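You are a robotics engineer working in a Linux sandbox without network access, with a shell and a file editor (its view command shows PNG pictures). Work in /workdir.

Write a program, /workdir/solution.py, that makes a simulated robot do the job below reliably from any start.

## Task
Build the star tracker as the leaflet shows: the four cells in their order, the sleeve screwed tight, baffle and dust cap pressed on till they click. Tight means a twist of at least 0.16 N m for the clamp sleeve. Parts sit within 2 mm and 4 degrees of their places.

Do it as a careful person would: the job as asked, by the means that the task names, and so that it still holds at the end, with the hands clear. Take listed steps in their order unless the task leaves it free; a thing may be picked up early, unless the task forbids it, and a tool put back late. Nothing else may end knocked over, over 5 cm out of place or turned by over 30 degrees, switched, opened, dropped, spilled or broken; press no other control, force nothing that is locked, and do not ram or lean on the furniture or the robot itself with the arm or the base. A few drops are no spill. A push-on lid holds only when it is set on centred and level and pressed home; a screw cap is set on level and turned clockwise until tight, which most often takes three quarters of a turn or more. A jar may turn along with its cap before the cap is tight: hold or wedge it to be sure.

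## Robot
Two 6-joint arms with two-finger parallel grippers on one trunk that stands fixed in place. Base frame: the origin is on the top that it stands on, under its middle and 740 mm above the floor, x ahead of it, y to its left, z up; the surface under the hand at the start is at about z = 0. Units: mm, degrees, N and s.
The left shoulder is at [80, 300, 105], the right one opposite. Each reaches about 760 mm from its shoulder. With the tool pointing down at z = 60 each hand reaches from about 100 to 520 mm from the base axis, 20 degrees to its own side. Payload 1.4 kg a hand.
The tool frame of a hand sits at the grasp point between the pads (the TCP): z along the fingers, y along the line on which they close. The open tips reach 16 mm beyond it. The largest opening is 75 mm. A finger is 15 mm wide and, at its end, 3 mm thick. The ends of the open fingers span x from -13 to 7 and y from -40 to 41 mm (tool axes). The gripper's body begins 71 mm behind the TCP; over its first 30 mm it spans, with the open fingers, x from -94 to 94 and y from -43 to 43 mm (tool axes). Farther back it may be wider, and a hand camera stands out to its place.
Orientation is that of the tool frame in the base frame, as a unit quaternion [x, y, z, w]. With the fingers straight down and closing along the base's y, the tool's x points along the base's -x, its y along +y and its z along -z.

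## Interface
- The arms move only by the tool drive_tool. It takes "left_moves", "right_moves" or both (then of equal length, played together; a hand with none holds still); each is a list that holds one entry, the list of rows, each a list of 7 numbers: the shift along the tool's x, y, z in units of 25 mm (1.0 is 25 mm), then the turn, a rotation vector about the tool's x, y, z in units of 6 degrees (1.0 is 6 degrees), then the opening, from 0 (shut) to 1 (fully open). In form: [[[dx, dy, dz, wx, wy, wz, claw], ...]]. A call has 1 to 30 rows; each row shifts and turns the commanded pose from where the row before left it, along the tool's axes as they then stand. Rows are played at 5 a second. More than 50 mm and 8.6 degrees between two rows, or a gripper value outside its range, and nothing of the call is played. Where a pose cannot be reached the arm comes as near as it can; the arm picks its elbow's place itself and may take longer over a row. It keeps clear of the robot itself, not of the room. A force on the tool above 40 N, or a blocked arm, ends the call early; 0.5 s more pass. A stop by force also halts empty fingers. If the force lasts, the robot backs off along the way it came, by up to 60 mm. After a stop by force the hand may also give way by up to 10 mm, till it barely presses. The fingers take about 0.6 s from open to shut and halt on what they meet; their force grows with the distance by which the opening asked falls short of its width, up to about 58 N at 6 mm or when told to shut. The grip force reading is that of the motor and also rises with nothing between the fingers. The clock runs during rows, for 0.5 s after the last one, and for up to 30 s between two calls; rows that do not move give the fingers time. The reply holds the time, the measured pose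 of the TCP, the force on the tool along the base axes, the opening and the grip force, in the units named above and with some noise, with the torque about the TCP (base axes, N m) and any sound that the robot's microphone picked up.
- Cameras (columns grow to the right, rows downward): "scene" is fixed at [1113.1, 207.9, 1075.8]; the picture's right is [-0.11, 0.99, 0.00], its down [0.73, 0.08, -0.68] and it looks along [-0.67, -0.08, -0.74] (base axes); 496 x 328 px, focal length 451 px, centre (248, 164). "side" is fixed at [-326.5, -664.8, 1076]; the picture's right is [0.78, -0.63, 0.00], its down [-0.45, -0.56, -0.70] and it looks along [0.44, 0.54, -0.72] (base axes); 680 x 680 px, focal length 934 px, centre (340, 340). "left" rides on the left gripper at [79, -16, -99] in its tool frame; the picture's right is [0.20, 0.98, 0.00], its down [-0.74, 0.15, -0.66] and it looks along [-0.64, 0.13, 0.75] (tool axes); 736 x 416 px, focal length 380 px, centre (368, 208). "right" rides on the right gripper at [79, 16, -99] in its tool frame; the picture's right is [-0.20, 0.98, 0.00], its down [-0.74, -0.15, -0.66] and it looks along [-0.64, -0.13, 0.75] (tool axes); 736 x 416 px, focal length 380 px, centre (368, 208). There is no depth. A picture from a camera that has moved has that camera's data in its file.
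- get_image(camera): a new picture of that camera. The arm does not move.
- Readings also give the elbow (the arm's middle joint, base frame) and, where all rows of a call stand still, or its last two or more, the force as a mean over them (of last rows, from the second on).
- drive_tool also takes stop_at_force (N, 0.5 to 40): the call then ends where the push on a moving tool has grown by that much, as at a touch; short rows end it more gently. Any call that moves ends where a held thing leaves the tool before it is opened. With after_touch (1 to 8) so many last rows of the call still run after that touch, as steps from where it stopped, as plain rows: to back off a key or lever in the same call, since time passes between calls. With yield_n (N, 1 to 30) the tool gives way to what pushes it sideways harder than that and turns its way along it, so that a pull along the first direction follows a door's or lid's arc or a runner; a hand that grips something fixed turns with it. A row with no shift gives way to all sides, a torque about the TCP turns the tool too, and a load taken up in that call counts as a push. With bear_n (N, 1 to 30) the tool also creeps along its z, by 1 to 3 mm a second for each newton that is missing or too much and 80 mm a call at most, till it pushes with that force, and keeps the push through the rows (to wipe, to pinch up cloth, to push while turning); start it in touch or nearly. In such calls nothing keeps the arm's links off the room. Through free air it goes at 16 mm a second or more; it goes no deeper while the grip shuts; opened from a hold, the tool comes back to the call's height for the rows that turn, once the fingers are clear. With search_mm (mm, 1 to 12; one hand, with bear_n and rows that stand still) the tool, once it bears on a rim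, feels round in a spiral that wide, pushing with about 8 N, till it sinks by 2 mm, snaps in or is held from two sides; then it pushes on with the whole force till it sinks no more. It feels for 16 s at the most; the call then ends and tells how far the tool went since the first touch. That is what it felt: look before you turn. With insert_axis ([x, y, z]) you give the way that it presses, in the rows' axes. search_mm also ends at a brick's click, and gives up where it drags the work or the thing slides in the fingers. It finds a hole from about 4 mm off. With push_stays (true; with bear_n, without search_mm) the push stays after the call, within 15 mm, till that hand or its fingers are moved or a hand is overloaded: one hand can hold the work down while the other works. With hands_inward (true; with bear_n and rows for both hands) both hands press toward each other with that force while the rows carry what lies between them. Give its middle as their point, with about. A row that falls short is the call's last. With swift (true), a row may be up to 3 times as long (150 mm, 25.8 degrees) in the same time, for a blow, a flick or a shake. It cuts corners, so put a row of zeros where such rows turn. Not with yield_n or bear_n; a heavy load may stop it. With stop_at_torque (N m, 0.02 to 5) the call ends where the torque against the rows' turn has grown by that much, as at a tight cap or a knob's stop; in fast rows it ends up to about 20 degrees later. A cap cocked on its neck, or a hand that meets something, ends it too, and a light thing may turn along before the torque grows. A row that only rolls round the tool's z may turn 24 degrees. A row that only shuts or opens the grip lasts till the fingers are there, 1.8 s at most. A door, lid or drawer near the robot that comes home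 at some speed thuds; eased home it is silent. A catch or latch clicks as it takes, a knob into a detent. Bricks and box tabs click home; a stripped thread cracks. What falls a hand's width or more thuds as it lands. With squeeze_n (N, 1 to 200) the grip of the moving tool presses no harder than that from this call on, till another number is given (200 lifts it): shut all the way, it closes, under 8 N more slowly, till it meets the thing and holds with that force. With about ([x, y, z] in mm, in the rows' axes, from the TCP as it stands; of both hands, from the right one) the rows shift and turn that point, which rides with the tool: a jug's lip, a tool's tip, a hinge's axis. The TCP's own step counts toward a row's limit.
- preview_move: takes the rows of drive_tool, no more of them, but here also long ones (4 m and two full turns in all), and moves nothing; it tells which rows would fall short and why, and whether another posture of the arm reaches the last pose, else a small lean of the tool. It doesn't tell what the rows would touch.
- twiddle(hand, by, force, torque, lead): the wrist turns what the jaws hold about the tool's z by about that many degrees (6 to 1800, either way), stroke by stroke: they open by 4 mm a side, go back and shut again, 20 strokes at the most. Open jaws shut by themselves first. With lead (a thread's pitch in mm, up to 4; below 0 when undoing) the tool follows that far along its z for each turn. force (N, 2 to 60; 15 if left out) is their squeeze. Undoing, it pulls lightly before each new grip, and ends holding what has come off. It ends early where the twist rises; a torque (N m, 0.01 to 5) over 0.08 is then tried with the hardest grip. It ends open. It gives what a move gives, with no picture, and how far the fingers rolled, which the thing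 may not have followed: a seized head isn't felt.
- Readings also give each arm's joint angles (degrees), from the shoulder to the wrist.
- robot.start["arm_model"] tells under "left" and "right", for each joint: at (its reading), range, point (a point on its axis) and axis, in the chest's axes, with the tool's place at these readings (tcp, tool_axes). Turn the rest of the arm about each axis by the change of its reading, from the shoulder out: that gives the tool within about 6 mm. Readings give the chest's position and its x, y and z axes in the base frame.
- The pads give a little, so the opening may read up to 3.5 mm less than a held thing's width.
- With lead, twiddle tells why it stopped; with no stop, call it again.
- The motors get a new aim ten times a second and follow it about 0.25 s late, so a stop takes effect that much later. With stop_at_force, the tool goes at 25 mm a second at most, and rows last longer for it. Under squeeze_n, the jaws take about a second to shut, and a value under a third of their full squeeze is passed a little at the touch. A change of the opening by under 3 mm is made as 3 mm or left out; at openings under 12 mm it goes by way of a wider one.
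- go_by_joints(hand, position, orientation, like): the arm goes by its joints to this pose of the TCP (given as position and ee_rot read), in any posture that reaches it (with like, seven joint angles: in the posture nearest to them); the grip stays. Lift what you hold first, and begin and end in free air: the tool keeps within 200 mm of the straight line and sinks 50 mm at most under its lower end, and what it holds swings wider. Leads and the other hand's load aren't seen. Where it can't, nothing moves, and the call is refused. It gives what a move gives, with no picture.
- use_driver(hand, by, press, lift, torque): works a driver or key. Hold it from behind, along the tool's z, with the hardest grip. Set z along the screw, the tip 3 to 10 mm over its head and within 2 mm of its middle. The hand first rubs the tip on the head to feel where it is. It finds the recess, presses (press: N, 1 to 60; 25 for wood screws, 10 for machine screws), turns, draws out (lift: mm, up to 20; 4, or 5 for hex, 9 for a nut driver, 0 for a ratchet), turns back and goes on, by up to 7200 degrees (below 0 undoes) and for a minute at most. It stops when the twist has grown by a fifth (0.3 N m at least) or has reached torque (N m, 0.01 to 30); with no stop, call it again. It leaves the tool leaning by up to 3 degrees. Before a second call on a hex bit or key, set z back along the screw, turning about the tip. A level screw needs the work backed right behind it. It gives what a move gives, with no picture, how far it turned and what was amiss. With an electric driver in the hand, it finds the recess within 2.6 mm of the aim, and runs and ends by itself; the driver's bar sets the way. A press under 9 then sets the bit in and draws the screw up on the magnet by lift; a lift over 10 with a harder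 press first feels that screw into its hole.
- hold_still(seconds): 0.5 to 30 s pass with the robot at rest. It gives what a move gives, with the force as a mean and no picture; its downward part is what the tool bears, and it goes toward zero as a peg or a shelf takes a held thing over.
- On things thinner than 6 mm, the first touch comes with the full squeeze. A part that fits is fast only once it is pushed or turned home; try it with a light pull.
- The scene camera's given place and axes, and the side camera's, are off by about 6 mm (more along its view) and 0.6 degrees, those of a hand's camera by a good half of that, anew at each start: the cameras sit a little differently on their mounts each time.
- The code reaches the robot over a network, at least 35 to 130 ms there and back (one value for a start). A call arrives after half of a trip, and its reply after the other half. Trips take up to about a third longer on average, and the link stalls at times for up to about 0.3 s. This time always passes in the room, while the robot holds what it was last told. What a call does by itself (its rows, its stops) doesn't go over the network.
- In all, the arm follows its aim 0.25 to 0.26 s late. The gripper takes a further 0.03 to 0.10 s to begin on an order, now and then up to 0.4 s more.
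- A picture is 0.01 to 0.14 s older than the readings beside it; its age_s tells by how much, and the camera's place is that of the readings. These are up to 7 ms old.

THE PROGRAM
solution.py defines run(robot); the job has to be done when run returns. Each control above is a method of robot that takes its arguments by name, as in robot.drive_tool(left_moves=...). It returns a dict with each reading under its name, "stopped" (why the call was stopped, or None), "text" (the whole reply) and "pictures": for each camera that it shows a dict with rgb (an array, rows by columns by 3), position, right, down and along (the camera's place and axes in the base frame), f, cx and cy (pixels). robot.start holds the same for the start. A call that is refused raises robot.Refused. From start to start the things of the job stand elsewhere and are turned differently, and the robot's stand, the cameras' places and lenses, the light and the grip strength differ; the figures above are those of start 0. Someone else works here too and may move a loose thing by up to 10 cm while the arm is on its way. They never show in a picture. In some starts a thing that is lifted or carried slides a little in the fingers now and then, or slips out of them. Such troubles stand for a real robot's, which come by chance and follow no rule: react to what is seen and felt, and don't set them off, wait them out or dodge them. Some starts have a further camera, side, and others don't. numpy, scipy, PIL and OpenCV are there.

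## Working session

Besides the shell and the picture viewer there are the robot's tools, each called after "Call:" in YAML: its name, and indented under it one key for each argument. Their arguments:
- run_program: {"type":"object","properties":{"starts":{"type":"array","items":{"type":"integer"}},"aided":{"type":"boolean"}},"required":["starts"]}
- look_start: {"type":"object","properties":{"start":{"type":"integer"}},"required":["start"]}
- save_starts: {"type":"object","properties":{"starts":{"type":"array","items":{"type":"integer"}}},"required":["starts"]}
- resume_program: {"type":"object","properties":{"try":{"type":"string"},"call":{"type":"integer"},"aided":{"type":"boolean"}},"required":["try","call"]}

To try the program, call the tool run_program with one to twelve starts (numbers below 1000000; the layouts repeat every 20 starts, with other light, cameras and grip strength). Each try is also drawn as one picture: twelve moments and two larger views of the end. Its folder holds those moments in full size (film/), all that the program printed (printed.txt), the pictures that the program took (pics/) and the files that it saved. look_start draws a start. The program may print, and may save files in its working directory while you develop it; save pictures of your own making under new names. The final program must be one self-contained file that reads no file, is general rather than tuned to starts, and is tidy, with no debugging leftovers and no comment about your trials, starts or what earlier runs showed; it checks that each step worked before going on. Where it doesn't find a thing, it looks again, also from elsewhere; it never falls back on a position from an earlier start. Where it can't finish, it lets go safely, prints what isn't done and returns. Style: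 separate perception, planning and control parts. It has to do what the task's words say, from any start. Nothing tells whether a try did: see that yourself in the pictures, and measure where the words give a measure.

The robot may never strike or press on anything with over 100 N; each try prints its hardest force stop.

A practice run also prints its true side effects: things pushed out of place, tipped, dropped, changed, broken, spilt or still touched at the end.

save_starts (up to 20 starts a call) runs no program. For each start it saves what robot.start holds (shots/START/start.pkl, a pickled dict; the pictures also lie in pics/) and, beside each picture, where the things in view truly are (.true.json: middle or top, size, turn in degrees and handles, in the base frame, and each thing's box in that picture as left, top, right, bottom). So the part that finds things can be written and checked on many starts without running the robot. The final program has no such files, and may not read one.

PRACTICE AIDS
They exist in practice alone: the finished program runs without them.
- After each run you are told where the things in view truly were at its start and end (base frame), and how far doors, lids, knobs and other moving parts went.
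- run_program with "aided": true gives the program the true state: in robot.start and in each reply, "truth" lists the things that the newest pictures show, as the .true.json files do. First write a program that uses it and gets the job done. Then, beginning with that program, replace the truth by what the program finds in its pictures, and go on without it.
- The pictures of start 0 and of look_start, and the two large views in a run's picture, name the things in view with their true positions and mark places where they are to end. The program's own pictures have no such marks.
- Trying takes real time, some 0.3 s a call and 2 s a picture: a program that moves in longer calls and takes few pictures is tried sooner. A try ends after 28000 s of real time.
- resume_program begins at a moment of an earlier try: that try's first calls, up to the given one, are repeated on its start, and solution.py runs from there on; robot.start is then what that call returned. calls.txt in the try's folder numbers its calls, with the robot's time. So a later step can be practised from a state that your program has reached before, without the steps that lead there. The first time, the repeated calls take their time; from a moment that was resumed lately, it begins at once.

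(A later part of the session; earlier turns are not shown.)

```bash
cd /workdir; cat src/p2_view.py
```

```text
from p1_things import *  # build: drop


# ======================================================================================
# Perception
# ======================================================================================

def moved(T, step):
    """The pose shifted, and turned about its own origin, in the base's axes."""
    return pose(from_twist(step)[:3, :3] @ T[:3, :3], T[:3, 3] + step[:3])


def offset(T, origin):
    """The step that takes `origin` to T."""
    return to_twist(pose(T[..., :3, :3] @ origin[:3, :3].T, T[..., :3, 3] - origin[:3, 3]))


def carried(lever):
    """Maps a body's step at one point to its step at a point that lies `lever` further."""
    A = np.eye(6)
    A[:3, 3:] = np.cross(np.eye(3), np.radians(lever)).T
    return A


def spread(sigmas, R=np.eye(3)):
    """Covariance of a step, from its standard deviations in the axes R."""
    A = np.kron(np.eye(2), R) * np.array(sigmas, float)
    return A @ A.T


def lookup(image, pixels):
    pixels = pixels.astype(np.float32)
    return cv2.remap(image, pixels[..., 0], pixels[..., 1], cv2.INTER_LINEAR, borderMode=cv2.BORDER_REPLICATE)


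def colour_kinds(rgb, white):
    """Sorts the pixels into a few colours."""
    r, g, b = np.moveaxis(cv2.GaussianBlur(rgb.astype(np.float32), (0, 0), 1.0) / white + 0.02, -1, 0)
    kinds = np.select([(r > 1.9 * g) & (r > 1.6 * b), (g > 1.45 * r) & (g > 1.15 * b),
                       (b > 1.7 * r) & (b > 1.3 * g), (r > 1.8 * b) & (g > 1.4 * b),
                       r + g + b < 0.9, r + g + b < 1.6],
                      [RED, GREEN, BLUE, GOLD, BLACK, MID], WHITE)
    return kinds.astype(np.uint8)


class View:
    """A picture, with the pose of its camera."""

    FLANK = 2.5

    def __init__(self, picture, camera):
        self.rgb, self.focal = picture["rgb"], picture["f"]
        self.centre = np.array([picture["cx"], picture["cy"]]) - 0.5
        self.camera = camera
        self.light = cv2.GaussianBlur((self.rgb.astype(np.float32) / 255) ** 2.2 + 0.002, (0, 0), 0.6)
        gx, gy = (cv2.Sobel(self.light ** 0.25, cv2.CV_32F, *way, scale=1 / 8) for way in ((1, 0), (0, 1)))
        xx, xy, yy = ((a * b).mean(2) for a, b in ((gx, gx), (gx, gy), (gy, gy)))
        self.faint = max(0.008, 2.5 * np.sqrt(np.median(xx + yy)))
        xx, xy, yy = (cv2.GaussianBlur(m, (0, 0), 1.5) for m in (xx, xy, yy))
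        self.grain = np.dstack([xx - yy, 2 * xy]) / (xx + yy + self.faint ** 2)[..., None]
        self.kinds = None

    def hide(self, polygons, white):
        """Leaves out the border and what these convex solids cover."""
        covered = np.ones(self.rgb.shape[:2], np.uint8)
        covered[1:-1, 1:-1] = 0
        for corners in polygons:
            cv2.fillConvexPoly(covered, cv2.convexHull(self.project(corners).round().astype(np.int32)), 1)
        usable = cv2.dilate(covered, np.ones((7, 7), np.uint8)) == 0
        self.kinds = colour_kinds(self.rgb, white) * usable
        self.grain *= usable[..., None]

    def project(self, points):
        local = (points - self.camera[:3, 3]) @ self.camera[:3, :3]
        return local[..., :2] / np.maximum(local[..., 2:], 5.0) * self.focal + self.centre

    def rays(self, pixels):
        flat = (pixels - self.centre) / self.focal
        rays = np.concatenate([flat, np.ones_like(flat[..., :1])], -1) @ self.camera[:3, :3].T
        return rays / norm(rays, axis=-1, keepdims=True)

    def at(self, image, pixels):
        x, y = np.moveaxis(np.rint(pixels).astype(int), -1, 0)
        return image[y.clip(0, image.shape[0] - 1), x.clip(0, image.shape[1] - 1)]

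    def cast(self, shape, T, rays):
        return shape.cast(apply(inv(T), self.camera[:3, 3]), rays @ T[:3, :3])

    def shows(self, points, border=0):
        """Whether each point lies in the picture, or within so many mm of it."""
        depth = ((points - self.camera[:3, 3]) @ self.camera[:3, 2])[..., None]
        margin = border * self.focal / np.maximum(depth, 20)
        return ((depth > 20) & (np.abs(self.project(points) - self.centre) < self.centre + margin)).all(-1)

    def patches(self, colours, z, thickness):
        """Where the picture has thick patches of these colours, taken to lie at the height z."""
        depth = cv2.distanceTransform((self.kinds & colours > 0).astype(np.uint8), cv2.DIST_L2, 3)[::3, ::3]
        rows, columns = np.nonzero(depth > 1.5)
        rays = self.rays(3.0 * np.c_[columns, rows])
        distance = (z - self.camera[2, 3]) / np.minimum(rays[:, 2], -1e-3)
        points = self.camera[:3, 3] + distance[:, None] * rays
        widths = depth[rows, columns] * distance / self.focal * (distance > 0) * (distance < 620)
        found = []
        while len(widths) and widths.max() > thickness:
            best = widths.argmax()
            found.append(points[best])
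            widths *= norm(rays - rays[best], axis=1) * distance[best] > 35
        return found

    def normals(self, points, tangents):
        along = self.project(points + 0.1 * tangents) - self.project(points)
        return along[:, ::-1] * [1, -1] / (norm(along, axis=1, keepdims=True) + 1e-9)

    def outline(self, shape, T, others=()):
        """The edge points that no solid hides, and the edges' normals in the picture."""
        points, tangents = shape.edges(apply(inv(T), self.camera[:3, 3]))
        points, tangents = apply(T, points), tangents @ T[:3, :3].T
        distance = norm(points - self.camera[:3, 3], axis=1)
        rays = (points - self.camera[:3, 3]) / distance[:, None]
        free = np.all([self.cast(*thing, rays)[0] > distance for thing in [(shape, T), *others]], 0)
        return points[free], self.normals(points[free], tangents[free])

    def face(self, shape, T, points, others=()):
        """A grid of pixels that the thing covers between these points, and the colours that it may have there."""
        if not len(points):
            return np.zeros((0, 2)), np.zeros(0, np.uint8)
        corners = self.project(points)
        pixels = np.stack(np.meshgrid(*np.linspace(corners.min(0), corners.max(0), 22).T), -1).reshape(-1, 2)
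        distance, colours = self.cast(shape, T, self.rays(pixels))
        telling = (colours > 0) & (colours != ANY)
        for thing in others:
            telling &= self.cast(*thing, self.rays(pixels))[0] > distance
        return pixels[telling], colours[telling]

    def slide(self, shape, T, reach, others=()):
        """The pose within `reach` across the line of sight that matches best, and how well."""
        points, normals = self.outline(shape, T, others)
        near = self.shows(points, reach / 2)
        points, normals = points[near], normals[near]
        pixels, colours = self.face(shape, T, points, others)
        if len(points) < 10 or len(pixels) < 5:
            return T, -1.0
        middle = points.mean(0)
        distance = norm(middle - self.camera[:3, 3])
        most = np.ceil(reach * self.focal / distance / 2)
        steps = 2.0 * np.arange(-most, most + 1)
        shifts = np.stack(np.meshgrid(steps, steps), -1).reshape(-1, 1, 2)
        few, fewer = slice(0, None, 1 + len(points) // 150), slice(0, None, 1 + len(pixels) // 120)
        nx, ny = normals[few].T
        grain = self.at(self.grain, self.project(points[few]) + shifts)
        kinds = self.at(self.kinds, pixels[fewer] + shifts)
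        match = ((grain * np.c_[nx * nx - ny * ny, 2 * nx * ny]).sum(2).mean(1)
                 + 0.5 * np.where(kinds & colours[fewer], 1, -1.0 * (kinds > 0)).mean(1))
        ray = self.rays(self.project(middle) + shifts[match.argmax(), 0])
        return shifted(T, self.camera[:3, 3] + distance * ray - middle), match.max()

    def flanks(self, points, normals, things):
        """The colours that the solids may show a little before and a little behind each edge."""
        rays = self.rays(self.project(points) + np.multiply.outer([-self.FLANK, self.FLANK], normals))
        distance, colours = np.array([self.cast(*thing, rays.reshape(-1, 3)) for thing in things]).swapaxes(0, 1)
        colours = np.take_along_axis(colours, distance.argmin(0)[None], 0).astype(np.uint8)
        return np.where(colours, colours, ANY).reshape(2, -1, 1)

    def nearest_edges(self, points, normals, reach, things=()):
        """How many pixels along its normal each point lies from an edge; NaN where there is none."""
        across = np.arange(-reach - 1, reach + 1.01, 0.5)
        line = self.project(points)[:, None] + across[:, None] * normals[:, None]
        along = normals[:, None, ::-1] * [1, -1]
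        profile = sum(lookup(self.light, line + k * along) for k in (-2, -1, 0, 1, 2)) / 5
        slope, contrast = (np.sqrt(((p[:, 2:] - p[:, :-2]) ** 2).mean(2)) for p in (profile, profile ** 0.25))
        before, here, after = slope[:, :-2], slope[:, 1:-1], slope[:, 2:]
        contrast, across = contrast[:, 1:-1], across[2:-2]
        peaks = (here >= before) & (here > after) & (contrast > self.faint)
        if things:
            for side, colours in zip((-self.FLANK, self.FLANK), self.flanks(points, normals, things)):
                peaks &= (self.at(self.kinds, line[:, 2:-2] + side * normals[:, None]) & colours) > 0
        liking = peaks * np.sqrt(contrast) * np.exp(-1.4 * (across / reach) ** 2)
        best = np.arange(len(points)), liking.argmax(1)
        bend = np.minimum(before + after - 2 * here, -1e-9)
        place = across + 0.25 * (before - after) / bend
        return np.where(peaks[best], place[best], np.nan)

    def gradients(self, points, normals, origin):
        """Pixels along the normals for each unit of a step about the origin."""
        local = (points - self.camera[:3, 3]) @ self.camera[:3, :3]
        slope = np.c_[normals, -(normals * local[:, :2]).sum(1) / local[:, 2]] * self.focal / local[:, 2:]
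        slope = slope @ self.camera[:3, :3].T
        return np.c_[slope, np.radians(np.cross(points - origin, slope))]

    def usable_outline(self, shape, T, others):
        points, normals = self.outline(shape, T, others)
        usable = self.at(self.kinds, self.project(points)) > 0
        return points[usable], normals[usable], len(points)

    def fit(self, shape, T, expected, covariance, others=(), reaches=(8, 7, 6, 5, 4, 3, 2.5, 2, 2)):
        """Draws the shape's edges onto the picture's, starting from T."""
        prior, information = inv(covariance), np.zeros((6, 6))
        for reach in reaches:
            points, normals, _ = self.usable_outline(shape, T, others)
            if len(points) < 10:
                break
            gaps = self.nearest_edges(points, normals, reach, [(shape, T), *others])
            found = ~np.isnan(gaps)
            J, gaps = self.gradients(points, normals, T[:3, 3])[found], gaps[found]
            step = np.zeros(6)
            for _ in range(5):
                weights = 1 / (1 + ((gaps - J @ step) * 5 / reach) ** 2)
                information = J.T @ (J * weights[:, None])
                step = np.linalg.solve(information + prior, J.T @ (weights * gaps) - prior @ offset(T, expected))
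            T = moved(T, step)
        return Match(self, shape, T, information, others, expected, covariance)

    def polish(self, match, shape, others):
        """Shakes a fit in the ways that it is least sure of, in case it has caught on neighbouring edges."""
        for shake in np.random.default_rng(0).normal(size=(6, 6)):
            if not 0.2 < match.edge_share < 0.86:
                break
            loose = np.linalg.cholesky(inv(match.information / (3 * match.points) + match.prior))
            other = self.fit(shape, moved(match.pose, loose @ shake), match.expected, match.covariance, others,
                             (6, 5, 4, 3, 2, 2))
            match = max(match, other, key=lambda m: m.merit)
        return match


class Match:
    """A fitted pose, with what speaks for it."""

    def __init__(self, view, shape, T, information, others, expected, covariance):
        self.pose, self.information, self.rests = T, information, False
        self.expected, self.covariance, self.prior = expected, covariance, inv(covariance)
        points, normals, whole = view.usable_outline(shape, T, others)
        self.points, self.in_sight = len(points), len(points) / max(whole, 1)
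        gaps = view.nearest_edges(points, normals, 2.5, [(shape, T), *others]) if len(points) else [np.nan]
        close = np.maximum(0.9, 0.55 * view.focal / norm(points - view.camera[:3, 3], axis=1))
        self.edge_share = (np.abs(gaps) < close).sum() / max(len(points), 1)
        pixels, colours = view.face(shape, T, points, others)
        kinds = view.at(view.kinds, pixels)
        self.colour_share = ((kinds & colours) > 0).sum() / max((kinds > 0).sum(), 1)
        away = offset(T, expected)
        self.surprise = np.sqrt(away @ self.prior @ away)
        self.quality = self.edge_share * self.colour_share * min(1.0, self.points / 50)
        self.merit = self.quality - 0.002 * self.surprise ** 2

    def __repr__(self): return f"[n{self.points} sight{self.in_sight:.2f} e{self.edge_share:.2f} c{self.colour_share:.2f} s{self.surprise:.1f}]"  # debug


class Hand:
    """The fingers as the hand's camera sees them; they show how that camera sits on the tool."""

    # Corners of a finger: x, distance outward from its pad, z.
    TIP, TIP_OUT, TIP_BACK = (5.9, 0.4, 16.3), (5.85, 2.8, 15.2), (-5.6, -0.5, 14.0)
    KNEE, HIP, HEEL = (6.05, 7.4, -11.7), (6.3, 25.0, -54.4), (3.4, 25.7, -61.0)
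    FIN, FIN_OUT = (-50.8, 2.1, -34.2), (-29.75, 23.9, -62.4)
    SLIDE = [(5.6, -28, -63.1), (5.0, 0, -62.9)]
    RAIL = [(-2.7, -28, -69.4), (-3.0, 0, -69.3)]

    def __init__(self, mount):
        self.nominal = self.mount = mount
        self.near = np.sign(mount[1, 3])
        self.brightest, self.white = 0, None
        self.agreement = 0.0

    @staticmethod
    def corners(points, side, gap):
        return (np.array(points, float) + [0, gap / 2, 0]) * [1, side, 1]

    def solids(self, gap):
        """Convex pieces that cover the gripper, in the tool's frame."""
        tip = [self.TIP, self.TIP_OUT, self.TIP_BACK, self.KNEE, (6, 0, -12), (-30, 1, -12), (-26, 5, -12)]
        root = tip[3:] + [self.HIP, self.HEEL, self.FIN, (-90, 2, -62), (-85, 24, -62), (6, 1, -62)]
        slide = [(x, y, z) for x in (-3, 7) for y in (-37, 25) for z in (-63, -72)]
        body = [(x, y, z) for x, z in ((-3, -69.3), (20, -95)) for y in (-60, 60)]
        return ([self.corners(piece, side, gap) for piece in (tip, root) for side in (-1, 1)]
                + [self.corners(slide, -self.near, gap), np.array(body)])

    def edges(self, gap):
        """Points on the silhouette, and tangents that have the finger on one and the same side."""
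        near, far = self.near, -self.near
        pieces = [(self.KNEE, self.TIP_OUT, near, 0.1, 0.9), (self.HIP, self.KNEE, near, 0.1, 0.9),
                  (self.FIN_OUT, self.HEEL, near, 0.4, 0.95), (self.TIP_BACK, self.FIN, near, 0.08, 0.8),
                  (self.TIP_OUT, self.KNEE, far, 0.1, 0.9), (self.KNEE, self.HIP, far, 0.1, 0.8),
                  (self.FIN, self.TIP_BACK, far, 0.35, 0.95), (*self.SLIDE, far, 0.05, 0.35)]
        points, tangents = [], []
        for a, b, side, first, last in pieces:
            a, b = self.corners([a, b], side, gap)
            points.append(a + np.outer(np.linspace(first, last, 12), b - a))
            tangents.append(np.tile(far * (b - a) / norm(b - a), (12, 1)))
        return np.vstack(points), np.vstack(tangents)

    def calibrate(self, picture, gap):
        """Fits the mount to the open, empty fingers, against the brightest background so far: the table."""
        self.brightest = np.maximum(self.brightest, picture["rgb"])
        self.white = 0.96 * np.median(self.brightest[:len(self.brightest) // 2], (0, 1))
        view = View(dict(picture, rgb=self.brightest), self.nominal)
        grey = view.light.mean(2) ** 0.25
        points, tangents = self.edges(gap)
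        normals = view.normals(points, tangents)
        grid = np.meshgrid(*(np.arange(-most, most + 1, 1.5) for most in (6, 6, 12)))
        shifts = np.stack(grid, -1).reshape(-1, 3) @ self.nominal[:3, :3].T
        pixels = view.project(points + shifts[:, None])
        contrast = (lookup(grey, pixels + 6 * normals) - lookup(grey, pixels - 6 * normals)).clip(-0.2, 0.2)
        T = pose(p=self.nominal[:3, 3] + shifts[contrast.mean(1).argmax()])
        prior = inv(spread([2, 2, 4, 0.3, 0.3, 0.3], self.nominal[:3, :3]))
        home = pose(p=self.nominal[:3, 3])
        for reach in (10, 8, 6, 4, 3, 2, 2):
            seen = apply(T @ inv(home), points)
            gaps = view.nearest_edges(seen, normals, reach)
            found = ~np.isnan(gaps)
            J, step = view.gradients(seen, normals, T[:3, 3])[found], np.zeros(6)
            for _ in range(5):
                weights = 1 / (1 + ((gaps[found] - J @ step) * 4 / reach) ** 2)
                step = np.linalg.solve(J.T @ (J * weights[:, None]) + prior,
                                       J.T @ (weights * gaps[found]) - prior @ offset(T, home))
            T = moved(T, step)
        self.mount = home @ inv(T) @ self.nominal
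        self.agreement = (np.abs(gaps) < 0.8).mean()
```

```bash
cd /workdir; cat src/p4_plan.py src/p5_control.py
```

```text
from p3_scene import *  # build: drop


# ======================================================================================
# Planning
# ======================================================================================

OPEN = 75.0
OTHER = {"left": "right", "right": "left"}
STAND_OFF, LIFT, HOVER = 60.0, 45.0, 22.0

# Postures of the left arm: the hand's bearing, distance and height from its foot, its heading and tilt.
DRAWN_IN, PARK = (0, 210, 160, 0, 10), (35, 200, 160, 35, 8)
SURVEY = [(40, 200, 155, -55, 3), (15, 180, 155, 15, 6), (-30, 180, 155, -30, 6), (-70, 180, 155, -70, 6),
          (-40, 270, 190, -60, 22)]
FURTHER_LOOKS = [(-60, 250, 150, -120, 10), (-70, 310, 150, -70, 5), (-40, 260, 150, 20, 5),
                 (-5, 260, 150, 60, 5), (0, 200, 150, 65, 20), (15, 220, 150, 90, 20)]

# Balls that cover a finger (x, distance outward from its pad, z, radius) and the rest of the hand.
FINGER_BALLS = np.array([(6, 1, 15, 1), (-6, 1, 14, 1), (4, 3, -12, 4), (-27, 2, -12, 3), (-50, 2, -36, 3),
                         (0, 9, -35, 8), (-25, 8, -38, 8), (-5, 13, -58, 12), (-35, 13, -58, 12),
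                         (-70, 8, -55, 9), (-86, 12, -62, 10)], float)
HAND_BALLS = np.array([(-15, -27, -85, 18), (-15, 0, -85, 18), (-15, 27, -85, 18), (-73, -25, -85, 20),
                       (-73, 25, -85, 20), (-44, -25, -88, 20), (-44, 25, -88, 20), (-44, 0, -120, 38),
                       (-44, 0, -166, 40), (15, 5, -115, 14), (48, 10, -115, 14), (83, 17, -105, 26)], float)


def backed(T, distance):
    return T @ pose(p=(0, 0, -distance))


def spins(step=15):
    return pose(turn(2, np.arange(0, 360, step)))


def carry_along(G, part, old, new):
    """The tool pose G, taken along with a round part from its old pose to the new one."""
    R = upright_turn(old[:3, 2], new[:3, 2])
    return pose(R, part.centre(new) - R @ part.centre(old)) @ G


def grasps(part):
    """Tool poses in the part's frame that close across its axis, at various angles to it."""
    poses = []
    for foot, hold, least, most in part.bands:
        depth = min(hold - foot, 16)
        contact = np.array([1.3 - 0.47 * depth, 0, 15.5 - depth])
        for angle in np.arange(-175, 176, 7):
            if least <= abs(angle) <= most:
                G = tool_pose((0, 0, hold), 0, angle) @ pose(p=-contact)
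                lowest = apply(G, np.array([Hand.TIP, Hand.TIP_BACK]))[:, 2].min()
                poses.append(shifted(G, UP * max(0, foot - lowest)))
    return np.array(poses)


def tilt_of(G):
    return np.degrees(np.arctan2(-G[..., 2, 0], -G[..., 2, 2]))


Fetch = namedtuple("Fetch", "side pose opening relay")


class Room:
    """The obstacles for one arm."""

    def __init__(self, scene, other_arm, but=None, on_stack=False):
        self.balls = other_arm
        self.cylinders = [(np.eye(4), *tube[1:4]) for tube in MAST.tubes]
        feet = [pose(p=scene.calibration.foot(side)) for side in OTHER]
        self.cylinders += [(foot, 48, 0, 100) for foot in feet]
        self.cylinders += [(scene.place(part), part.radius, 0, part.height)
                           for part in scene.loose if part is not but]
        self.cylinders += [(pose(p=place * [1, 1, 0]), part.radius, 0, part.height)
                           for part, place in scene.last_place.items() if part in scene.missing()]
        self.boxes = [(foot, (-36, -100, 0), (36, 100, 6)) for foot in feet]
        if not scene.jig:
            self.boxes.append((np.eye(4), (0, -600, 0), (600, 600, 65)))
        else:
            jig = scene.calibration.jig()
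            self.boxes += [(jig, *box[:2]) for box in JIG.boxes[:4]]
            if not on_stack:
                self.cylinders.append((jig, 33 if SLEEVE in scene.built else 28, 0, 2 * scene.stack().middle[2] + 3))
        if scene.leaflet is not None:
            half = LEAFLET_WIDTH / 2 + 10
            self.boxes.append((scene.leaflet @ pose(turn(1, LEAFLET_LEAN)), (-5, -half, 0), (150, half, LEAFLET_SLOPE)))
        else:
            self.boxes.append((pose(turn(1, LEAFLET_LEAN), (490, 0, 0)), (0, -500, 0), (150, 500, LEAFLET_SLOPE)))

    def distance(self, points):
        flat = points.reshape(-1, 3)
        nearest = (cdist(flat, self.balls[:, :3]) - self.balls[:, 3]).min(1)
        for T, radius, foot, top in self.cylinders:
            x, y, z = T[:3, :3].T @ (flat - T[:3, 3]).T
            out, beyond = np.hypot(x, y) - radius, np.maximum(foot - z, z - top)
            nearest = np.minimum(nearest, np.where((out > 0) & (beyond > 0), np.hypot(out, beyond),
                                                   np.maximum(out, beyond)))
        for T, low, high in self.boxes:
            local = T[:3, :3].T @ (flat - T[:3, 3]).T
            beyond = np.maximum(np.c_[list(low)] - local, local - np.c_[list(high)])
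            nearest = np.minimum(nearest, norm(np.maximum(beyond, 0), axis=0) + np.minimum(beyond.max(0), 0))
        return nearest.reshape(points.shape[:-1])


class Planner:
    """Chooses arms, grasps and routes. It counts on the idle arm being parked."""

    def __init__(self, scene):
        self.scene, self.calibration = scene, scene.calibration
        self.random = np.random.default_rng(0)
        self.whim = 0.0

    def posture(self, side, view):
        azimuth, distance, height, heading, tilt = view
        arm, mirror = self.calibration.kinematics[side], 1 if side == "left" else -1
        return arm.inverse(tool_pose(arm.foot + turn(2, mirror * azimuth) @ (distance, 0, height),
                                     mirror * heading, tilt))

    def body(self, side, q, gap=OPEN, load=None):
        """Centres and radii of balls over the arm, those of hand and load first, and how many these are."""
        fingers = FINGER_BALLS + [0, gap / 2, 0, 0]
        balls = [fingers, fingers * [1, -1, 1, 1], HAND_BALLS * [1, self.calibration.hands[side].near, 1, 1]]
        if load:
            part, grip = load
            rims = [turn(2, a) @ (part.radius, 0, z) for a in range(0, 360, 45) for z in (2, part.height - 2)]
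            balls.append(np.c_[apply(grip, np.array(rims)), np.full(len(rims), 2)])
        balls = np.vstack(balls)
        (shoulder, elbow, pitch, yaw), T = self.calibration.chain(side, q)
        motor = yaw + 55 * (turn(2, q[..., 0]) @ turn(1, q[..., 1:4].sum(-1) - 90))[..., 2]
        arm = [motor, pitch, (2 * pitch + elbow) / 3, (pitch + 2 * elbow) / 3, elbow]
        hand = balls[:, :3] @ np.swapaxes(T[..., :3, :3], -1, -2) + T[..., None, :3, 3]
        upper = [(2 * elbow + shoulder) / 3, (elbow + 2 * shoulder) / 3, shoulder]
        return (np.concatenate([hand, np.stack(arm + upper, -2)], -2),
                np.r_[balls[:, 3], 35, 40, 40, 40, 50, 42, 42, 55], len(balls))

    def room(self, side, but=None, on_stack=False):
        centres, radii, _ = self.body(OTHER[side], self.posture(OTHER[side], PARK))
        return Room(self.scene, np.c_[centres, radii][radii > 8], but, on_stack)

    def clearance(self, side, q, room, gap=OPEN, load=None):
        """Room left around the arm, and between each ball and the table."""
        centres, radii, hand = self.body(side, q, gap, load)
        own = norm(centres[..., :hand, None, :] - centres[..., None, -3:, :], axis=-1) - radii[-3:]
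        free = room.distance(centres[..., :-3, :]) - radii[:-3]
        return (np.minimum(free.min(-1), (own.min(-1) - radii[:hand]).min(-1)),
                centres[..., :-3, 2] - radii[:-3])

    def strain(self, side, poses, room, gap=OPEN):
        """How awkward each series of tool poses is; infinite where it can't be done."""
        q = self.calibration.joints(side, poses)
        margin = self.calibration.kinematics[side].margin(q).min(-1)
        cost = np.full(margin.shape, np.inf)
        fit = (margin > 4) & (poses[..., 2, 3].min(-1) > 0)
        if fit.any():
            q = q[fit]
            free, height = self.clearance(side, q, room, gap)
            tips = np.zeros(height.shape[-1])
            tips[[0, 1, len(FINGER_BALLS), len(FINGER_BALLS) + 1]] = 14
            free, height, low = free.min(-1), (height + tips).min((-1, -2)), height.min((-1, -2))
            cost[fit] = (np.maximum(16 - margin[fit], 0) ** 2 / 15 + np.maximum(24 - free, 0) ** 2 / 15
                         + np.maximum(18 - height, 0) ** 2 / 15 + np.abs(q[:, 0, 4:]) @ (0.03, 0.015)
                         + np.maximum(35 - q[..., 2].min(-1), 0) / 8
                         + np.where((free > 3) & (low > 3), 0, np.inf) + self.whim * self.random.random(len(q)))
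        return cost

    @staticmethod
    def least(cost, G):
        """For each grasp, the least cost over its spins, and the tool pose that has it."""
        best = np.arange(len(cost)), cost.argmin(1)
        return cost[best], G[best]

    def at_rest(self, side, T, grips, room, gap=OPEN):
        """Taking up or setting down a part at T with each of these grasps."""
        level = pose(turn(2, bearing(T[:3, 2])) @ turn(1, angle_between(T[:3, 2], UP)), T[:3, 3])
        G = level @ spins() @ grips[:, None]
        slope = np.degrees(np.arcsin(np.abs(G[..., 2, 1]).clip(0, 1)))
        cost, sensible = np.full(slope.shape, np.inf), (slope < 20) & (G[..., 2, 2] < -0.4)
        series = G[sensible]
        series = np.stack([series, backed(series, STAND_OFF / 2), backed(series, STAND_OFF),
                           shifted(series, UP * LIFT)], 1)
        cost[sensible] = self.strain(side, series, room, gap) + 0.3 * slope[sensible]
        return self.least(cost, G)

    def at_seat(self, side, part, grips):
        """Setting a part on the stack with each of these grasps; the camera is to see the stack under it."""
        G = shifted(self.calibration.jig(), UP * part.seat) @ spins() @ grips[:, None]
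        series = np.stack([G, shifted(G, UP * (part.rim - part.seat + HOVER)), backed(G, STAND_OFF)], 2)
        cameras = grips @ self.calibration.hands[side].mount
        toward = cameras[:, :3, 3] * [1, 1, 0]
        under = 22 * toward / norm(toward, axis=1, keepdims=True) - 28 * UP - cameras[:, :3, 3]
        _, down, along = np.einsum("nij,ni->jn", cameras[:, :3, :3], under)
        cost = (np.maximum(0.15 * (10 - tilt_of(grips)), 0.04 * (tilt_of(grips) - 10))
                + 150 * np.maximum(-down / along - 0.54, 0))
        return self.least(self.strain(side, series, self.room(side, part, True)) + cost[:, None], G)

    def free_spots(self, part):
        """Poses in which the part could be set down, clear of all else."""
        x, y = (v.ravel() for v in np.meshgrid(np.arange(170, 420, 35), np.arange(-380, 381, 40)))
        spots = np.c_[x, y, 0 * x]
        spots = spots[self.room("left", part).distance(spots + 7 * UP) > part.height / 2 + 55]
        spots = spots[self.random.permutation(len(spots))[:25]]
        ways = [(0, 0)] + [(90, heading) for heading in range(0, 360, 30)] * (part is SLEEVE)
        return [part.resting(spot, *way) for spot in spots for way in ways]

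    def taking(self, side, part, grips, room):
        """Costs, tool poses and openings for each grasp; where room is short, it opens less or grips higher."""
        narrow = min(OPEN, 2 * part.radius + 12)
        options = [(*self.at_rest(side, self.scene.place(part), shifted(grips, UP * higher), room, gap), gap, extra)
                   for gap, higher, extra in ((OPEN, 0, 0), (narrow, 0, 4), (OPEN, 3.5, 4), (narrow, 3.5, 8))]
        costs = np.array([cost + extra for cost, _, _, extra in options])
        return costs.min(0), [(options[k][1][i], options[k][2]) for i, k in enumerate(costs.argmin(0))]

    def fetch(self, part):
        """How to take a loose part, and where to set it down first if that gives a much better grasp."""
        grips, on_stack = grasps(part), self.scene.over_stack(part.centre(self.scene.place(part)))
        ways = {side: self.taking(side, part, grips, self.room(side, part, on_stack)) for side in OTHER}
        take = {side: ways[side][0] for side in OTHER}
        seat = {side: self.at_seat(side, part, grips)[0] for side in OTHER}

        def cheapest(first, second):
            return min(((first[side] + second[side]).min(), side, (first[side] + second[side]).argmin())
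                       for side in OTHER)

        best, relay = cheapest(take, seat), None
        print("fetch", part.name, best)  # debug
        if best[0] > min(map(min, take.values())) + min(map(min, seat.values())) + 22:
            rooms = {side: self.room(side, part) for side in OTHER}
            for T in self.free_spots(part):
                there = {side: self.at_rest(side, T, grips, rooms[side])[0] for side in OTHER}
                cost, side, index = cheapest(take, there)
                cost += cheapest(there, seat)[0] + 18
                if cost < best[0]:
                    best, relay = (cost, side, index), T
            print("   relay", best, relay is not None and to_twist(relay))  # debug
        cost, side, index = best
        if not np.isfinite(cost):
            raise Trouble(f"no way to take the {part.name}")
        print("   angle", round(tilt_of(grips[index])), ways[side][1][index][1], self.calibration.joints(side, ways[side][1][index][0]))  # debug
        return Fetch(side, *ways[side][1][index], relay)

    def seat(self, side, part, grip):
        """The tool pose that seats a held part, or None."""
        cost, G = self.at_seat(side, part, inv(grip)[None])
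        return G[0] if np.isfinite(cost[0]) else None

    def set_down(self, side, part, grip, wish=None):
        """The tool pose that sets a held part on the table, as wished if that can be done."""
        room = self.room(side, part)
        for spots in ([wish] * (wish is not None), self.free_spots(part)):
            options = [self.at_rest(side, T, inv(grip)[None], room) for T in spots]
            cost, G = min(options, key=lambda option: option[0][0], default=([np.inf], None))
            if np.isfinite(cost[0]):
                return G[0]
        raise Trouble(f"no place to set the {part.name} down")

    def best_of(self, poses, costs, rooms):
        """The arm and the index of the least awkward series of poses."""
        cost, side, index = min((cost.min(), side, cost.argmin()) for side in OTHER
                                for cost in [self.strain(side, poses, rooms[side]) + costs(side)])
        print("best_of", side, cost, self.calibration.joints(side, poses[index, 0]))  # debug
        if not np.isfinite(cost):
            raise Trouble("no arm gets there")
        return side, index

    def on_axis(self, part, sweep):
        """The arm and the grasp, in the part's frame, for work on the top part; it may turn `sweep` either way."""
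        grips = grasps(part)
        grips = (spins(10)[:, None] @ grips[np.abs(tilt_of(grips) - 27) < 22]).reshape(-1, 4, 4)
        T = shifted(self.calibration.jig(), UP * part.seat)
        G = T @ pose(turn(2, np.array([sweep, 0, -sweep]))) @ grips[:, None]
        series = np.concatenate([G, backed(G, STAND_OFF)[:, ::2]], 1)

        def costs(side):
            away = T[:3, 3] - self.calibration.kinematics[side].foot
            askew = (bearing(-G[:, 1, :3, 0]) - bearing(away) + 180) % 360 - 180
            return 0.1 * (tilt_of(grips) - grips[:, 2, 3]) + 0.05 * np.abs(askew) + 0.01 * norm(away[:2])

        side, index = self.best_of(series, costs, {side: self.room(side, part, True) for side in OTHER})
        return side, grips[index]

    def lookout(self, point, avoid):
        """An arm and a tool pose whose camera looks at the point from a heading unlike those to avoid."""
        heading, tilt = (v.ravel() for v in np.meshgrid(np.arange(-180, 180, 15), (-5, 5, 15, 25)))
        poses = tool_pose(point, heading, tilt) @ pose(p=(50, 0, -105))
        alike = sum(np.maximum(60 - np.abs((heading - h + 180) % 360 - 180), 0) for h in avoid)

        def costs(side):
            return alike + 0.2 * np.abs(tilt) + 0.02 * norm(point - self.calibration.foot(side))

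        side, index = self.best_of(poses[:, None], costs, {side: self.room(side) for side in OTHER})
        return side, poses[index], heading[index]

    def hemmed_in(self, side, q):
        return self.clearance(side, q, self.room(side))[0] < 14 or self.calibration.tool(side, q)[2, 3] < 45

    def route(self, side, start, goal, gap, load):
        """Joint waypoints between the two that keep a margin from all things, or as much as the ends allow."""
        room, arm = self.room(side), self.calibration.kinematics[side]
        reach = np.array([5.0, 5.0, 4.5, 3.0, 3.0, 1.5])

        def free(q):
            around, height = self.clearance(side, q, room, gap, load)
            return np.minimum(around, height.min(-1))

        def length(vias):
            return norm(np.diff([start, *vias, goal], axis=0) * reach, axis=1).sum()

        def slack(vias):
            ends = [start, *vias, goal]
            q = np.vstack([np.linspace(a, b, 2 + int(norm((b - a) * reach) / 15)) for a, b in zip(ends, ends[1:])])
            gone = np.r_[0, np.cumsum(norm(np.diff(q, axis=0) * reach, axis=1))]
            there = free(q)
            need = np.minimum(np.minimum(there[0] + 0.15 * gone, there[-1] + 0.15 * (gone[-1] - gone)) - 3, 25)
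            return (there - need).min()

        def via(share, scatter):
            raised = self.random.uniform(0, 2) * scatter * np.array([0, -1, -0.3, 0.3, 0, 0])
            q = start + share * (goal - start) + raised + self.random.normal(0, scatter / 2, 6)
            return q.clip(arm.LIMITS[:, 0] + 6, arm.LIMITS[:, 1] - 6)

        best = slack([]), []
        for scatter in (8, 16, 30):
            if best[0] >= 0:
                break
            options = [[via(self.random.random(), scatter)] for _ in range(40)]
            options += [[via(self.random.uniform(0, 0.3), scatter), via(self.random.uniform(0.7, 1), scatter)]
                        for _ in range(120)]
            for vias in sorted(options, key=length):
                best = max(best, (slack(vias), vias), key=lambda option: option[0])
                if best[0] >= 0:
                    break
        if best[1] or best[0] < 0: print("route", side, round(best[0], 1), len(best[1]), round(length(best[1])), round(length([])))  # debug
        if best[0] < -8:
            raise Trouble("no free way")
        return best[1]
from p4_plan import *  # build: drop


# ======================================================================================
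# Control
# ======================================================================================

class Link:
    """The robot, with its latest readings and the number of clicks that it has heard."""

    def __init__(self, robot):
        self.robot, self.readings, self.clicks = robot, robot.start, 0

    def call(self, control, **arguments):
        try:
            reply = getattr(self.robot, control)(**arguments)
        except self.robot.Refused as refusal:
            raise Trouble(str(refusal))
        if "left_position" in reply:
            self.readings = reply
        self.clicks += any(sound in str(reply.get("heard")) for sound in ("snap", "click"))
        return reply

    def tool(self, side):
        return pose(Rotation.from_quat(self.readings[side + "_ee_rot"]).as_matrix(), self.readings[side + "_position"])

    def mount(self, side):
        """The camera's nominal pose on the tool; to be asked before the first move."""
        picture = self.robot.start["pictures"][side]
        axes = Rotation.from_matrix(np.array([picture[k] for k in ("right", "down", "along")]).T)
        return inv(self.tool(side)) @ pose(axes.as_matrix(), picture["position"])


class Arm:
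    """Moves one arm. Its joints stick: each stops short of its command by a lag that is learnt as it goes."""

    PLAY = np.array([0.12, 0.03, 0.03, 0.04, 0.12, 0.05])
    LAGS = {1: np.array([0.5, 1.0, 1.05, 1.4, 1.15, 0.9]), -1: -np.array([0.5, 1.35, 1.2, 1.4, 1.15, 0.75])}
    STIFFNESS = np.array([80, 80, 80, 10, 10, 10.0])

    def __init__(self, link, side, calibration):
        self.link, self.side, self.calibration = link, side, calibration
        self.kinematics = calibration.kinematics[side]
        self.command = self.came_from = self.motors
        self.opening = OPEN
        self.lags, self.ways = dict(self.LAGS), np.zeros(6)

    def reading(self, name):
        return self.link.readings[f"{self.side}_{name}"]

    @property
    def motors(self):
        """The joints' readings, made finer by the reading of the tool's pose."""
        mirror = 1 if self.side == "left" else -1
        q = (np.delete(self.reading("joint angles"), 2) - [0, 0, 0, 0, 90, 0]) * [-mirror, 1, 1, 1, mirror, -mirror]
        system = np.vstack([self.kinematics.jacobian(q), 1.5 * np.eye(6)])
        miss = offset(self.link.tool(self.side), self.kinematics.forward(q))
        return q + np.linalg.lstsq(system, np.r_[miss, np.zeros(6)], rcond=None)[0]

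    @property
    def q(self):
        """The joints stay behind their motors by the play of the gears."""
        motors = self.motors
        return np.clip(self.came_from, motors - self.PLAY, motors + self.PLAY)

    @property
    def tool(self):
        return self.calibration.tool(self.side, self.q)

    @property
    def gap(self):
        return self.reading("finger_gap")

    def send(self, commands, **options):
        """Plays joint commands as rows."""
        commands = np.clip(commands, Kinematics.LIMITS[:, 0], Kinematics.LIMITS[:, 1])
        if np.isnan(commands).any():
            raise Trouble("a pose is out of reach")
        rows, self.came_from = [], self.q
        for command in commands:
            for count in range(1, 200):
                poses = self.kinematics.forward(np.linspace(self.command, command, count + 1))
                steps = to_twist(inv(poses[:-1]) @ poses[1:])
                if norm(steps[:, :3], axis=1).max() < 40 and norm(steps[:, 3:], axis=1).max() < 8:
                    break
            rows += np.c_[steps[:, :3] / 25, steps[:, 3:] / 6, np.full(count, self.opening / OPEN)].tolist()
            self.command = command
        for first in range(0, len(rows), 30):
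            reply = self.link.call("drive_tool", **{self.side + "_moves": [rows[first:first + 30]]}, **options)
            if reply["stopped"] or "out of reach" in reply["text"]:
                print("STOP", reply["stopped"], [l for l in reply["text"].split("\n") if "out of reach" in l])  # debug
                self.take_over(reset=not reply["stopped"])
                raise Trouble(reply["stopped"] or "a pose is out of reach")

    def take_over(self, reset):
        """Goes on from where the arm stands."""
        self.command, self.ways = self.motors, np.zeros(6)
        if reset:
            T = self.kinematics.forward(self.command)
            self.link.call("go_by_joints", hand=self.side, position=T[:3, 3].tolist(),
                           orientation=Rotation.from_matrix(T[:3, :3]).as_quat().tolist())

    def lag(self, ways, otherwise):
        return np.select([ways > 0, ways < 0], [self.lags[1], self.lags[-1]], otherwise)

    def note(self, before, ways, learn):
        self.ways, self.came_from = np.where(ways != 0, ways, self.ways), before
        q = self.q
        for way, usual in self.LAGS.items():
            seen = np.clip(self.command - q, usual - 1, usual + 1)
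            moving = learn & (ways == way) & ((q - before) * way > 0.2)
            self.lags[way] = self.lags[way] + 0.6 * moving * (seen - self.lags[way])

    def follow(self, waypoints, free=True):
        """Goes through joint waypoints and comes to rest; `free` tells that it touches nothing."""
        if np.isnan(waypoints).any():
            raise Trouble("a pose is out of reach")
        at = before = self.q
        lag, ways, commands = self.command - at, np.zeros(6), []
        for q in waypoints:
            moving = np.abs(q - at) > 0.2
            before = np.where(moving & (np.sign(q - at) != ways), at, before)
            ways, at = np.where(moving, np.sign(q - at), ways), np.where(moving, q, at)
            commands.append(at + self.lag(ways, lag))
        self.send(commands + commands[-1:] * 2)
        self.note(before, ways, free)

    def line(self, goal, step=10.0, free=True):
        self.follow(self.calibration.joints(self.side, between(self.tool, goal, step)), free)

    def nudge(self, step, free):
        before, ways = self.q, np.sign(step)
        lag = self.command - before
        turning = (ways != 0) & (ways != self.ways)
        self.send([self.command + step + 0.9 * turning * (self.lag(ways, lag) - lag)] * 3)
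        self.note(before, ways, free)

    def trim(self, goal, point, tolerances, tries, free=True):
        """Brings a point of the tool to where the goal pose has it, with as few joints as will do.

        tolerances: sideways, height, tilt and heading
        """
        weights = 1 / np.array(tolerances, float)[[0, 0, 1, 2, 2, 3]]
        for _ in range(tries):
            miss = offset(goal @ pose(p=point), self.tool @ pose(p=point)) * weights
            if max(norm(miss[:2]), abs(miss[2]), norm(miss[3:5]), abs(miss[5])) < 1:
                break
            J = weights[:, None] * (carried(self.tool[:3, :3] @ point) @ self.kinematics.jacobian(self.q))
            options = []
            for chosen in (np.arange(1, 64)[:, None] >> np.arange(6) & 1).astype(bool):
                step = np.zeros(6)
                step[chosen] = np.linalg.lstsq(J[:, chosen], miss, rcond=None)[0]
                scatter = np.where(np.sign(step) == self.ways, 0.08, 0.16) * chosen * norm(J, axis=0)
                options.append((norm(miss - J @ step) ** 2 + norm(scatter) ** 2, step))
            self.nudge(min(options, key=lambda option: option[0])[1], free)

    def open(self, opening=OPEN):
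        if abs(self.opening - opening) > 1 or abs(self.gap - opening) > 3:
            self.opening = opening
            self.send([self.command] * 3)

    def shut(self, squeeze):
        self.opening = 0.0
        self.send([self.command], squeeze_n=squeeze)
        self.send([self.command] * 2)

    def push_down(self, command, force):
        """Leans on what is under the hand, from the command that just touches it."""
        torques = self.kinematics.jacobian(self.q)[2] * -force * np.degrees(1e-3)
        self.send([command + np.degrees(torques / self.STIFFNESS)] * 3)
```

```bash
cd /workdir; grep -n "== \|TROUBLE\|STOP\|HEARD\|END" runs/025_start60/out.txt | head -60; grep -n "== light baffle 0" runs/025_start60/out.txt; awk '/== light baffle 0/,/== light baffle 3/' runs/025_start60/out.txt | head -120
```

```text
29:== filter cell 0 36.8
58:== thick lens cell 0 111.1
88:== aperture cell 0 143.8
97:TROUBLE the aperture cell has moved
98:== aperture cell 1 147.4
127:== thin lens cell 0 178.7
163:== clamp sleeve 0 215.9
263:== light baffle 0 574.1
278:TROUBLE the jig is not seen
279:== light baffle 1 599.0
287:TROUBLE the jig is not seen
288:== light baffle 2 601.7
296:TROUBLE the jig is not seen
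297:== light baffle 3 604.2
332:TROUBLE the hand does not settle over the stack
333:== light baffle 4 640.4
342:TROUBLE the jig is not seen
343:== light baffle 5 643.3
350:TROUBLE the jig is not seen
351:== light baffle 6 645.8
360:TROUBLE the jig is not seen
361:== light baffle 7 649.2
370:TROUBLE the jig is not seen
374:END 652.7 calls 430 pics 82 cpu 80
263:== light baffle 0 574.1
== light baffle 0 574.1
fetch light baffle (np.float64(0.8458828286310275), 'right', np.int64(29))
   angle 28 75.0 [ 32.2  -4.8 131.9  24.6  -0.6   2.3]
route right 2.3 2 375 368
  pic 59 call 364 right
  pic 60 call 366 right
  pic 61 call 373 right
     TRUE light baffle [323.0, -135.0, 41.0] tilt 1 z [12.0, 70.0]
   held [n158 sight0.69 e0.29 c0.55 s1.6]
   slid? [n197 sight0.88 e0.83 c0.97 s5.7]
route right 2.6 1 516 509
  pic 62 call 375 right
     TRUE light baffle [276.0, 121.0, 185.0] tilt 1 z [157.0, 214.0]
   held [n198 sight0.89 e0.86 c0.96 s0.1]
   jig [n43 sight0.07 e0.84 c0.98 s1.6]
TROUBLE the jig is not seen
== light baffle 1 599.0
  pic 63 call 376 right
   held [n197 sight0.88 e0.84 c0.97 s0.1]
   jig [n41 sight0.07 e0.73 c0.99 s1.6]
  pic 64 call 378 right
     TRUE light baffle [280.0, 120.0, 183.0] tilt 0 z [155.0, 212.0]
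   held [n197 sight0.88 e0.87 c0.97 s0.2]
   jig [n38 sight0.07 e0.82 c1.00 s1.2]
TROUBLE the jig is not seen
== light baffle 2 601.7
  pic 65 call 379 right
   held [n197 sight0.88 e0.89 c0.97 s0.1]
   jig [n39 sight0.07 e0.79 c0.99 s1.1]
  pic 66 call 381 right
     TRUE light baffle [280.0, 120.0, 179.0] tilt 1 z [150.0, 207.0]
   held [n197 sight0.88 e0.88 c0.97 s0.2]
   jig [n52 sight0.09 e0.81 c0.99 s1.4]
TROUBLE the jig is not seen
== light baffle 3 604.2
```

```bash
cd /workdir; for s in 61 62 63 64 65; do echo "#### $s"; grep -n "== \|TROUBLE\|STOP\|HEARD\|END" runs/025_start$s/out.txt | tr '\n' ';' | cut -c1-900; echo; grep "^stroke" runs/025_start$s/out.txt | tail -1; done; cat dev/harness.py; cat dev/build.py
```

```text
#### 61
29:== filter cell 0 37.5;65:== thick lens cell 0 114.2;94:== aperture cell 0 156.5;124:== thin lens cell 0 191.6;160:== clamp sleeve 0 230.7;243:== light baffle 0 568.1;285:  HEARD snap call 386;291:== dust cap 0 623.6;330:  HEARD snap call 426;337:END 692.2 calls 432 pics 74 cpu 82;

stroke 11 [0.1, 0.09, 0.09, 0.1, 0.14, 0.11, 0.22, 0.24, 0.27, 0.31, 0.33, 0.37, 0.37, 0.45]
#### 62
29:== filter cell 0 35.9;64:== thick lens cell 0 105.3;98:== aperture cell 0 134.5;127:== thin lens cell 0 168.2;160:== clamp sleeve 0 204.5;250:== light baffle 0 529.4;291:  HEARD snap call 381;297:== dust cap 0 586.3;336:  HEARD snap call 420;342:END 642.0 calls 426 pics 76 cpu 87;

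stroke 11 [0.08, 0.11, 0.12, 0.1, 0.17, 0.14, 0.25, 0.27, 0.3, 0.38, 0.37, 0.39, 0.49]
#### 63
29:== filter cell 0 36.8;59:== thick lens cell 0 98.9;93:== aperture cell 0 136.6;128:== thin lens cell 0 174.1;169:== clamp sleeve 0 213.3;187:TROUBLE the jig is not seen;188:== clamp sleeve 1 236.8;196:TROUBLE the jig is not seen;197:== clamp sleeve 2 239.0;206:TROUBLE the jig is not seen;207:== clamp sleeve 3 241.9;216:TROUBLE the jig is not seen;217:== clamp sleeve 4 244.9;227:TROUBLE the jig is not seen;228:== clamp sleeve 5 250.8;237:TROUBLE the jig is not seen;238:== clamp sleeve 6 253.8;315:== light baffle 0 554.2;363:  HEARD snap call 398;369:== dust cap 0 615.5;414:  HEARD snap call 444;421:END 682.7 calls 450 pics 89 cpu 102;

stroke 11 [0.09, 0.11, 0.09, 0.13, 0.15, 0.26, 0.32, 0.35, 0.32, 0.39, 0.38, 0.58]
#### 64
29:== filter cell 0 36.5;40:TROUBLE the filter cell has moved;41:== filter cell 1 71.4;77:== thick lens cell 0 111.4;111:== aperture cell 0 142.8;141:== thin lens cell 0 172.8;171:== clamp sleeve 0 207.7;265:== light baffle 0 538.1;306:  HEARD snap call 383;312:== dust cap 0 590.0;352:  HEARD snap call 422;359:END 646.2 calls 428 pics 77 cpu 77;

stroke 12 [0.47]
#### 65
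29:== filter cell 0 36.4;37:TROUBLE the filter cell has moved;38:== filter cell 1 68.6;77:== thick lens cell 0 114.0;122:== aperture cell 0 167.5;153:== thin lens cell 0 198.6;188:== clamp sleeve 0 245.7;294:== light baffle 0 625.6;337:  HEARD snap call 440;343:== dust cap 0 674.3;388:  HEARD snap call 488;394:END 741.2 calls 494 pics 87 cpu 81;

stroke 11 [0.11, 0.09, 0.12, 0.07, 0.11, 0.12, 0.28, 0.27, 0.32, 0.33, 0.4, 0.41, 0.81]
import sys,pickle,traceback,time,numpy as np,cv2,copy
np.set_printoptions(suppress=True,linewidth=200,precision=1)
class Log:
    def __init__(s,robot): s._r=robot;s.start=robot.start;s.Refused=robot.Refused;s.log=[('start',{},robot.start)];s.npic=0;s.b=None;s.prev={}
    def __getattr__(s,n):
        f=getattr(s._r,n)
        def g(**k):
            r=f(**k);c=dict(r,tag=str(len(s.log)))
            if n=='get_image':
                print(f'  pic {s.npic} call {len(s.log)} {k["camera"]}');s.npic+=1
                b=s.b;sc=b.scene
                c['state']=dict(white={a:h.white for a,h in b.calibration.hands.items()},x=b.calibration.state.copy(),P=b.calibration.covariance.copy(),mount={a:h.mount for a,h in b.calibration.hands.items()},loose={p.name:v.pose for p,v in sc.loose.items()},held={a:(p.name,g) for a,(p,g) in sc.held.items()},built=[p.name for p in sc.built],fallen=[p.name for p in sc.handled],rests=[p.name for p,v in sc.loose.items() if v.on_table],taken=sc.taken_as,jig=sc.jig and sc.jig.pose,leaflet=sc.leaflet)
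                cur={t['name']:t for t in r.get('truth') or []}
                for nm,t in cur.items():
                    v=(tuple(t['centre']),t['tilt'])
                    if nm in s.prev and s.prev[nm]!=v: print('     TRUE',nm,t['centre'],'tilt',t['tilt'],'z',t['foot_top_z'])
                    s.prev[nm]=v
            if r.get('heard'):print('  HEARD',r['heard'],'call',len(s.log))
            s.log.append((n,k,c));return r
        return g
def wrap(run,G):
    def go(robot):
        out=sys.stdout;sys.stdout=open('out.txt','w',buffering=1);R=Log(robot);B=G['Builder'];init=B.__init__;t0=time.process_time()
        def new(s,r): init(s,r);R.b=s
        B.__init__=new
        try: run(R)
        except Exception: traceback.print_exc(file=sys.stdout);print('EXC',traceback.format_exc()[-300:],file=out)
        finally:
            print('END',R.b.link.readings['t'],'calls',len(R.log),'pics',R.npic,'cpu',round(time.process_time()-t0));pickle.dump(R.log,open('log.pkl','wb'))
            txt=open('out.txt').read().split('\n');print(*[l[:90] for l in txt if l.startswith(('TROUBLE','Stopped','END'))][-6:],sep='\n',file=out)
    return go
import sys,glob,re
final='final' in sys.argv;out=[]
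for f in sorted(glob.glob('/workdir/src/p*.py')):
    ls=[l for l in open(f).read().split('\n') if not l.endswith('# build: drop') and not(final and l.endswith('# debug'))]
    out.append('\n'.join(ls).strip('\n'))
s='\n\n\n'.join(out)+'\n';s=re.sub(r'\n{4,}','\n\n\n',s)
if not final: s+='\n\nimport sys;sys.path.insert(0,"/workdir/dev")\nimport harness\nrun=harness.wrap(run,globals())\n'
open('/workdir/solution.py','w').write(s);compile(s,'s','exec');print(len(s.split('\n')),'lines')
```

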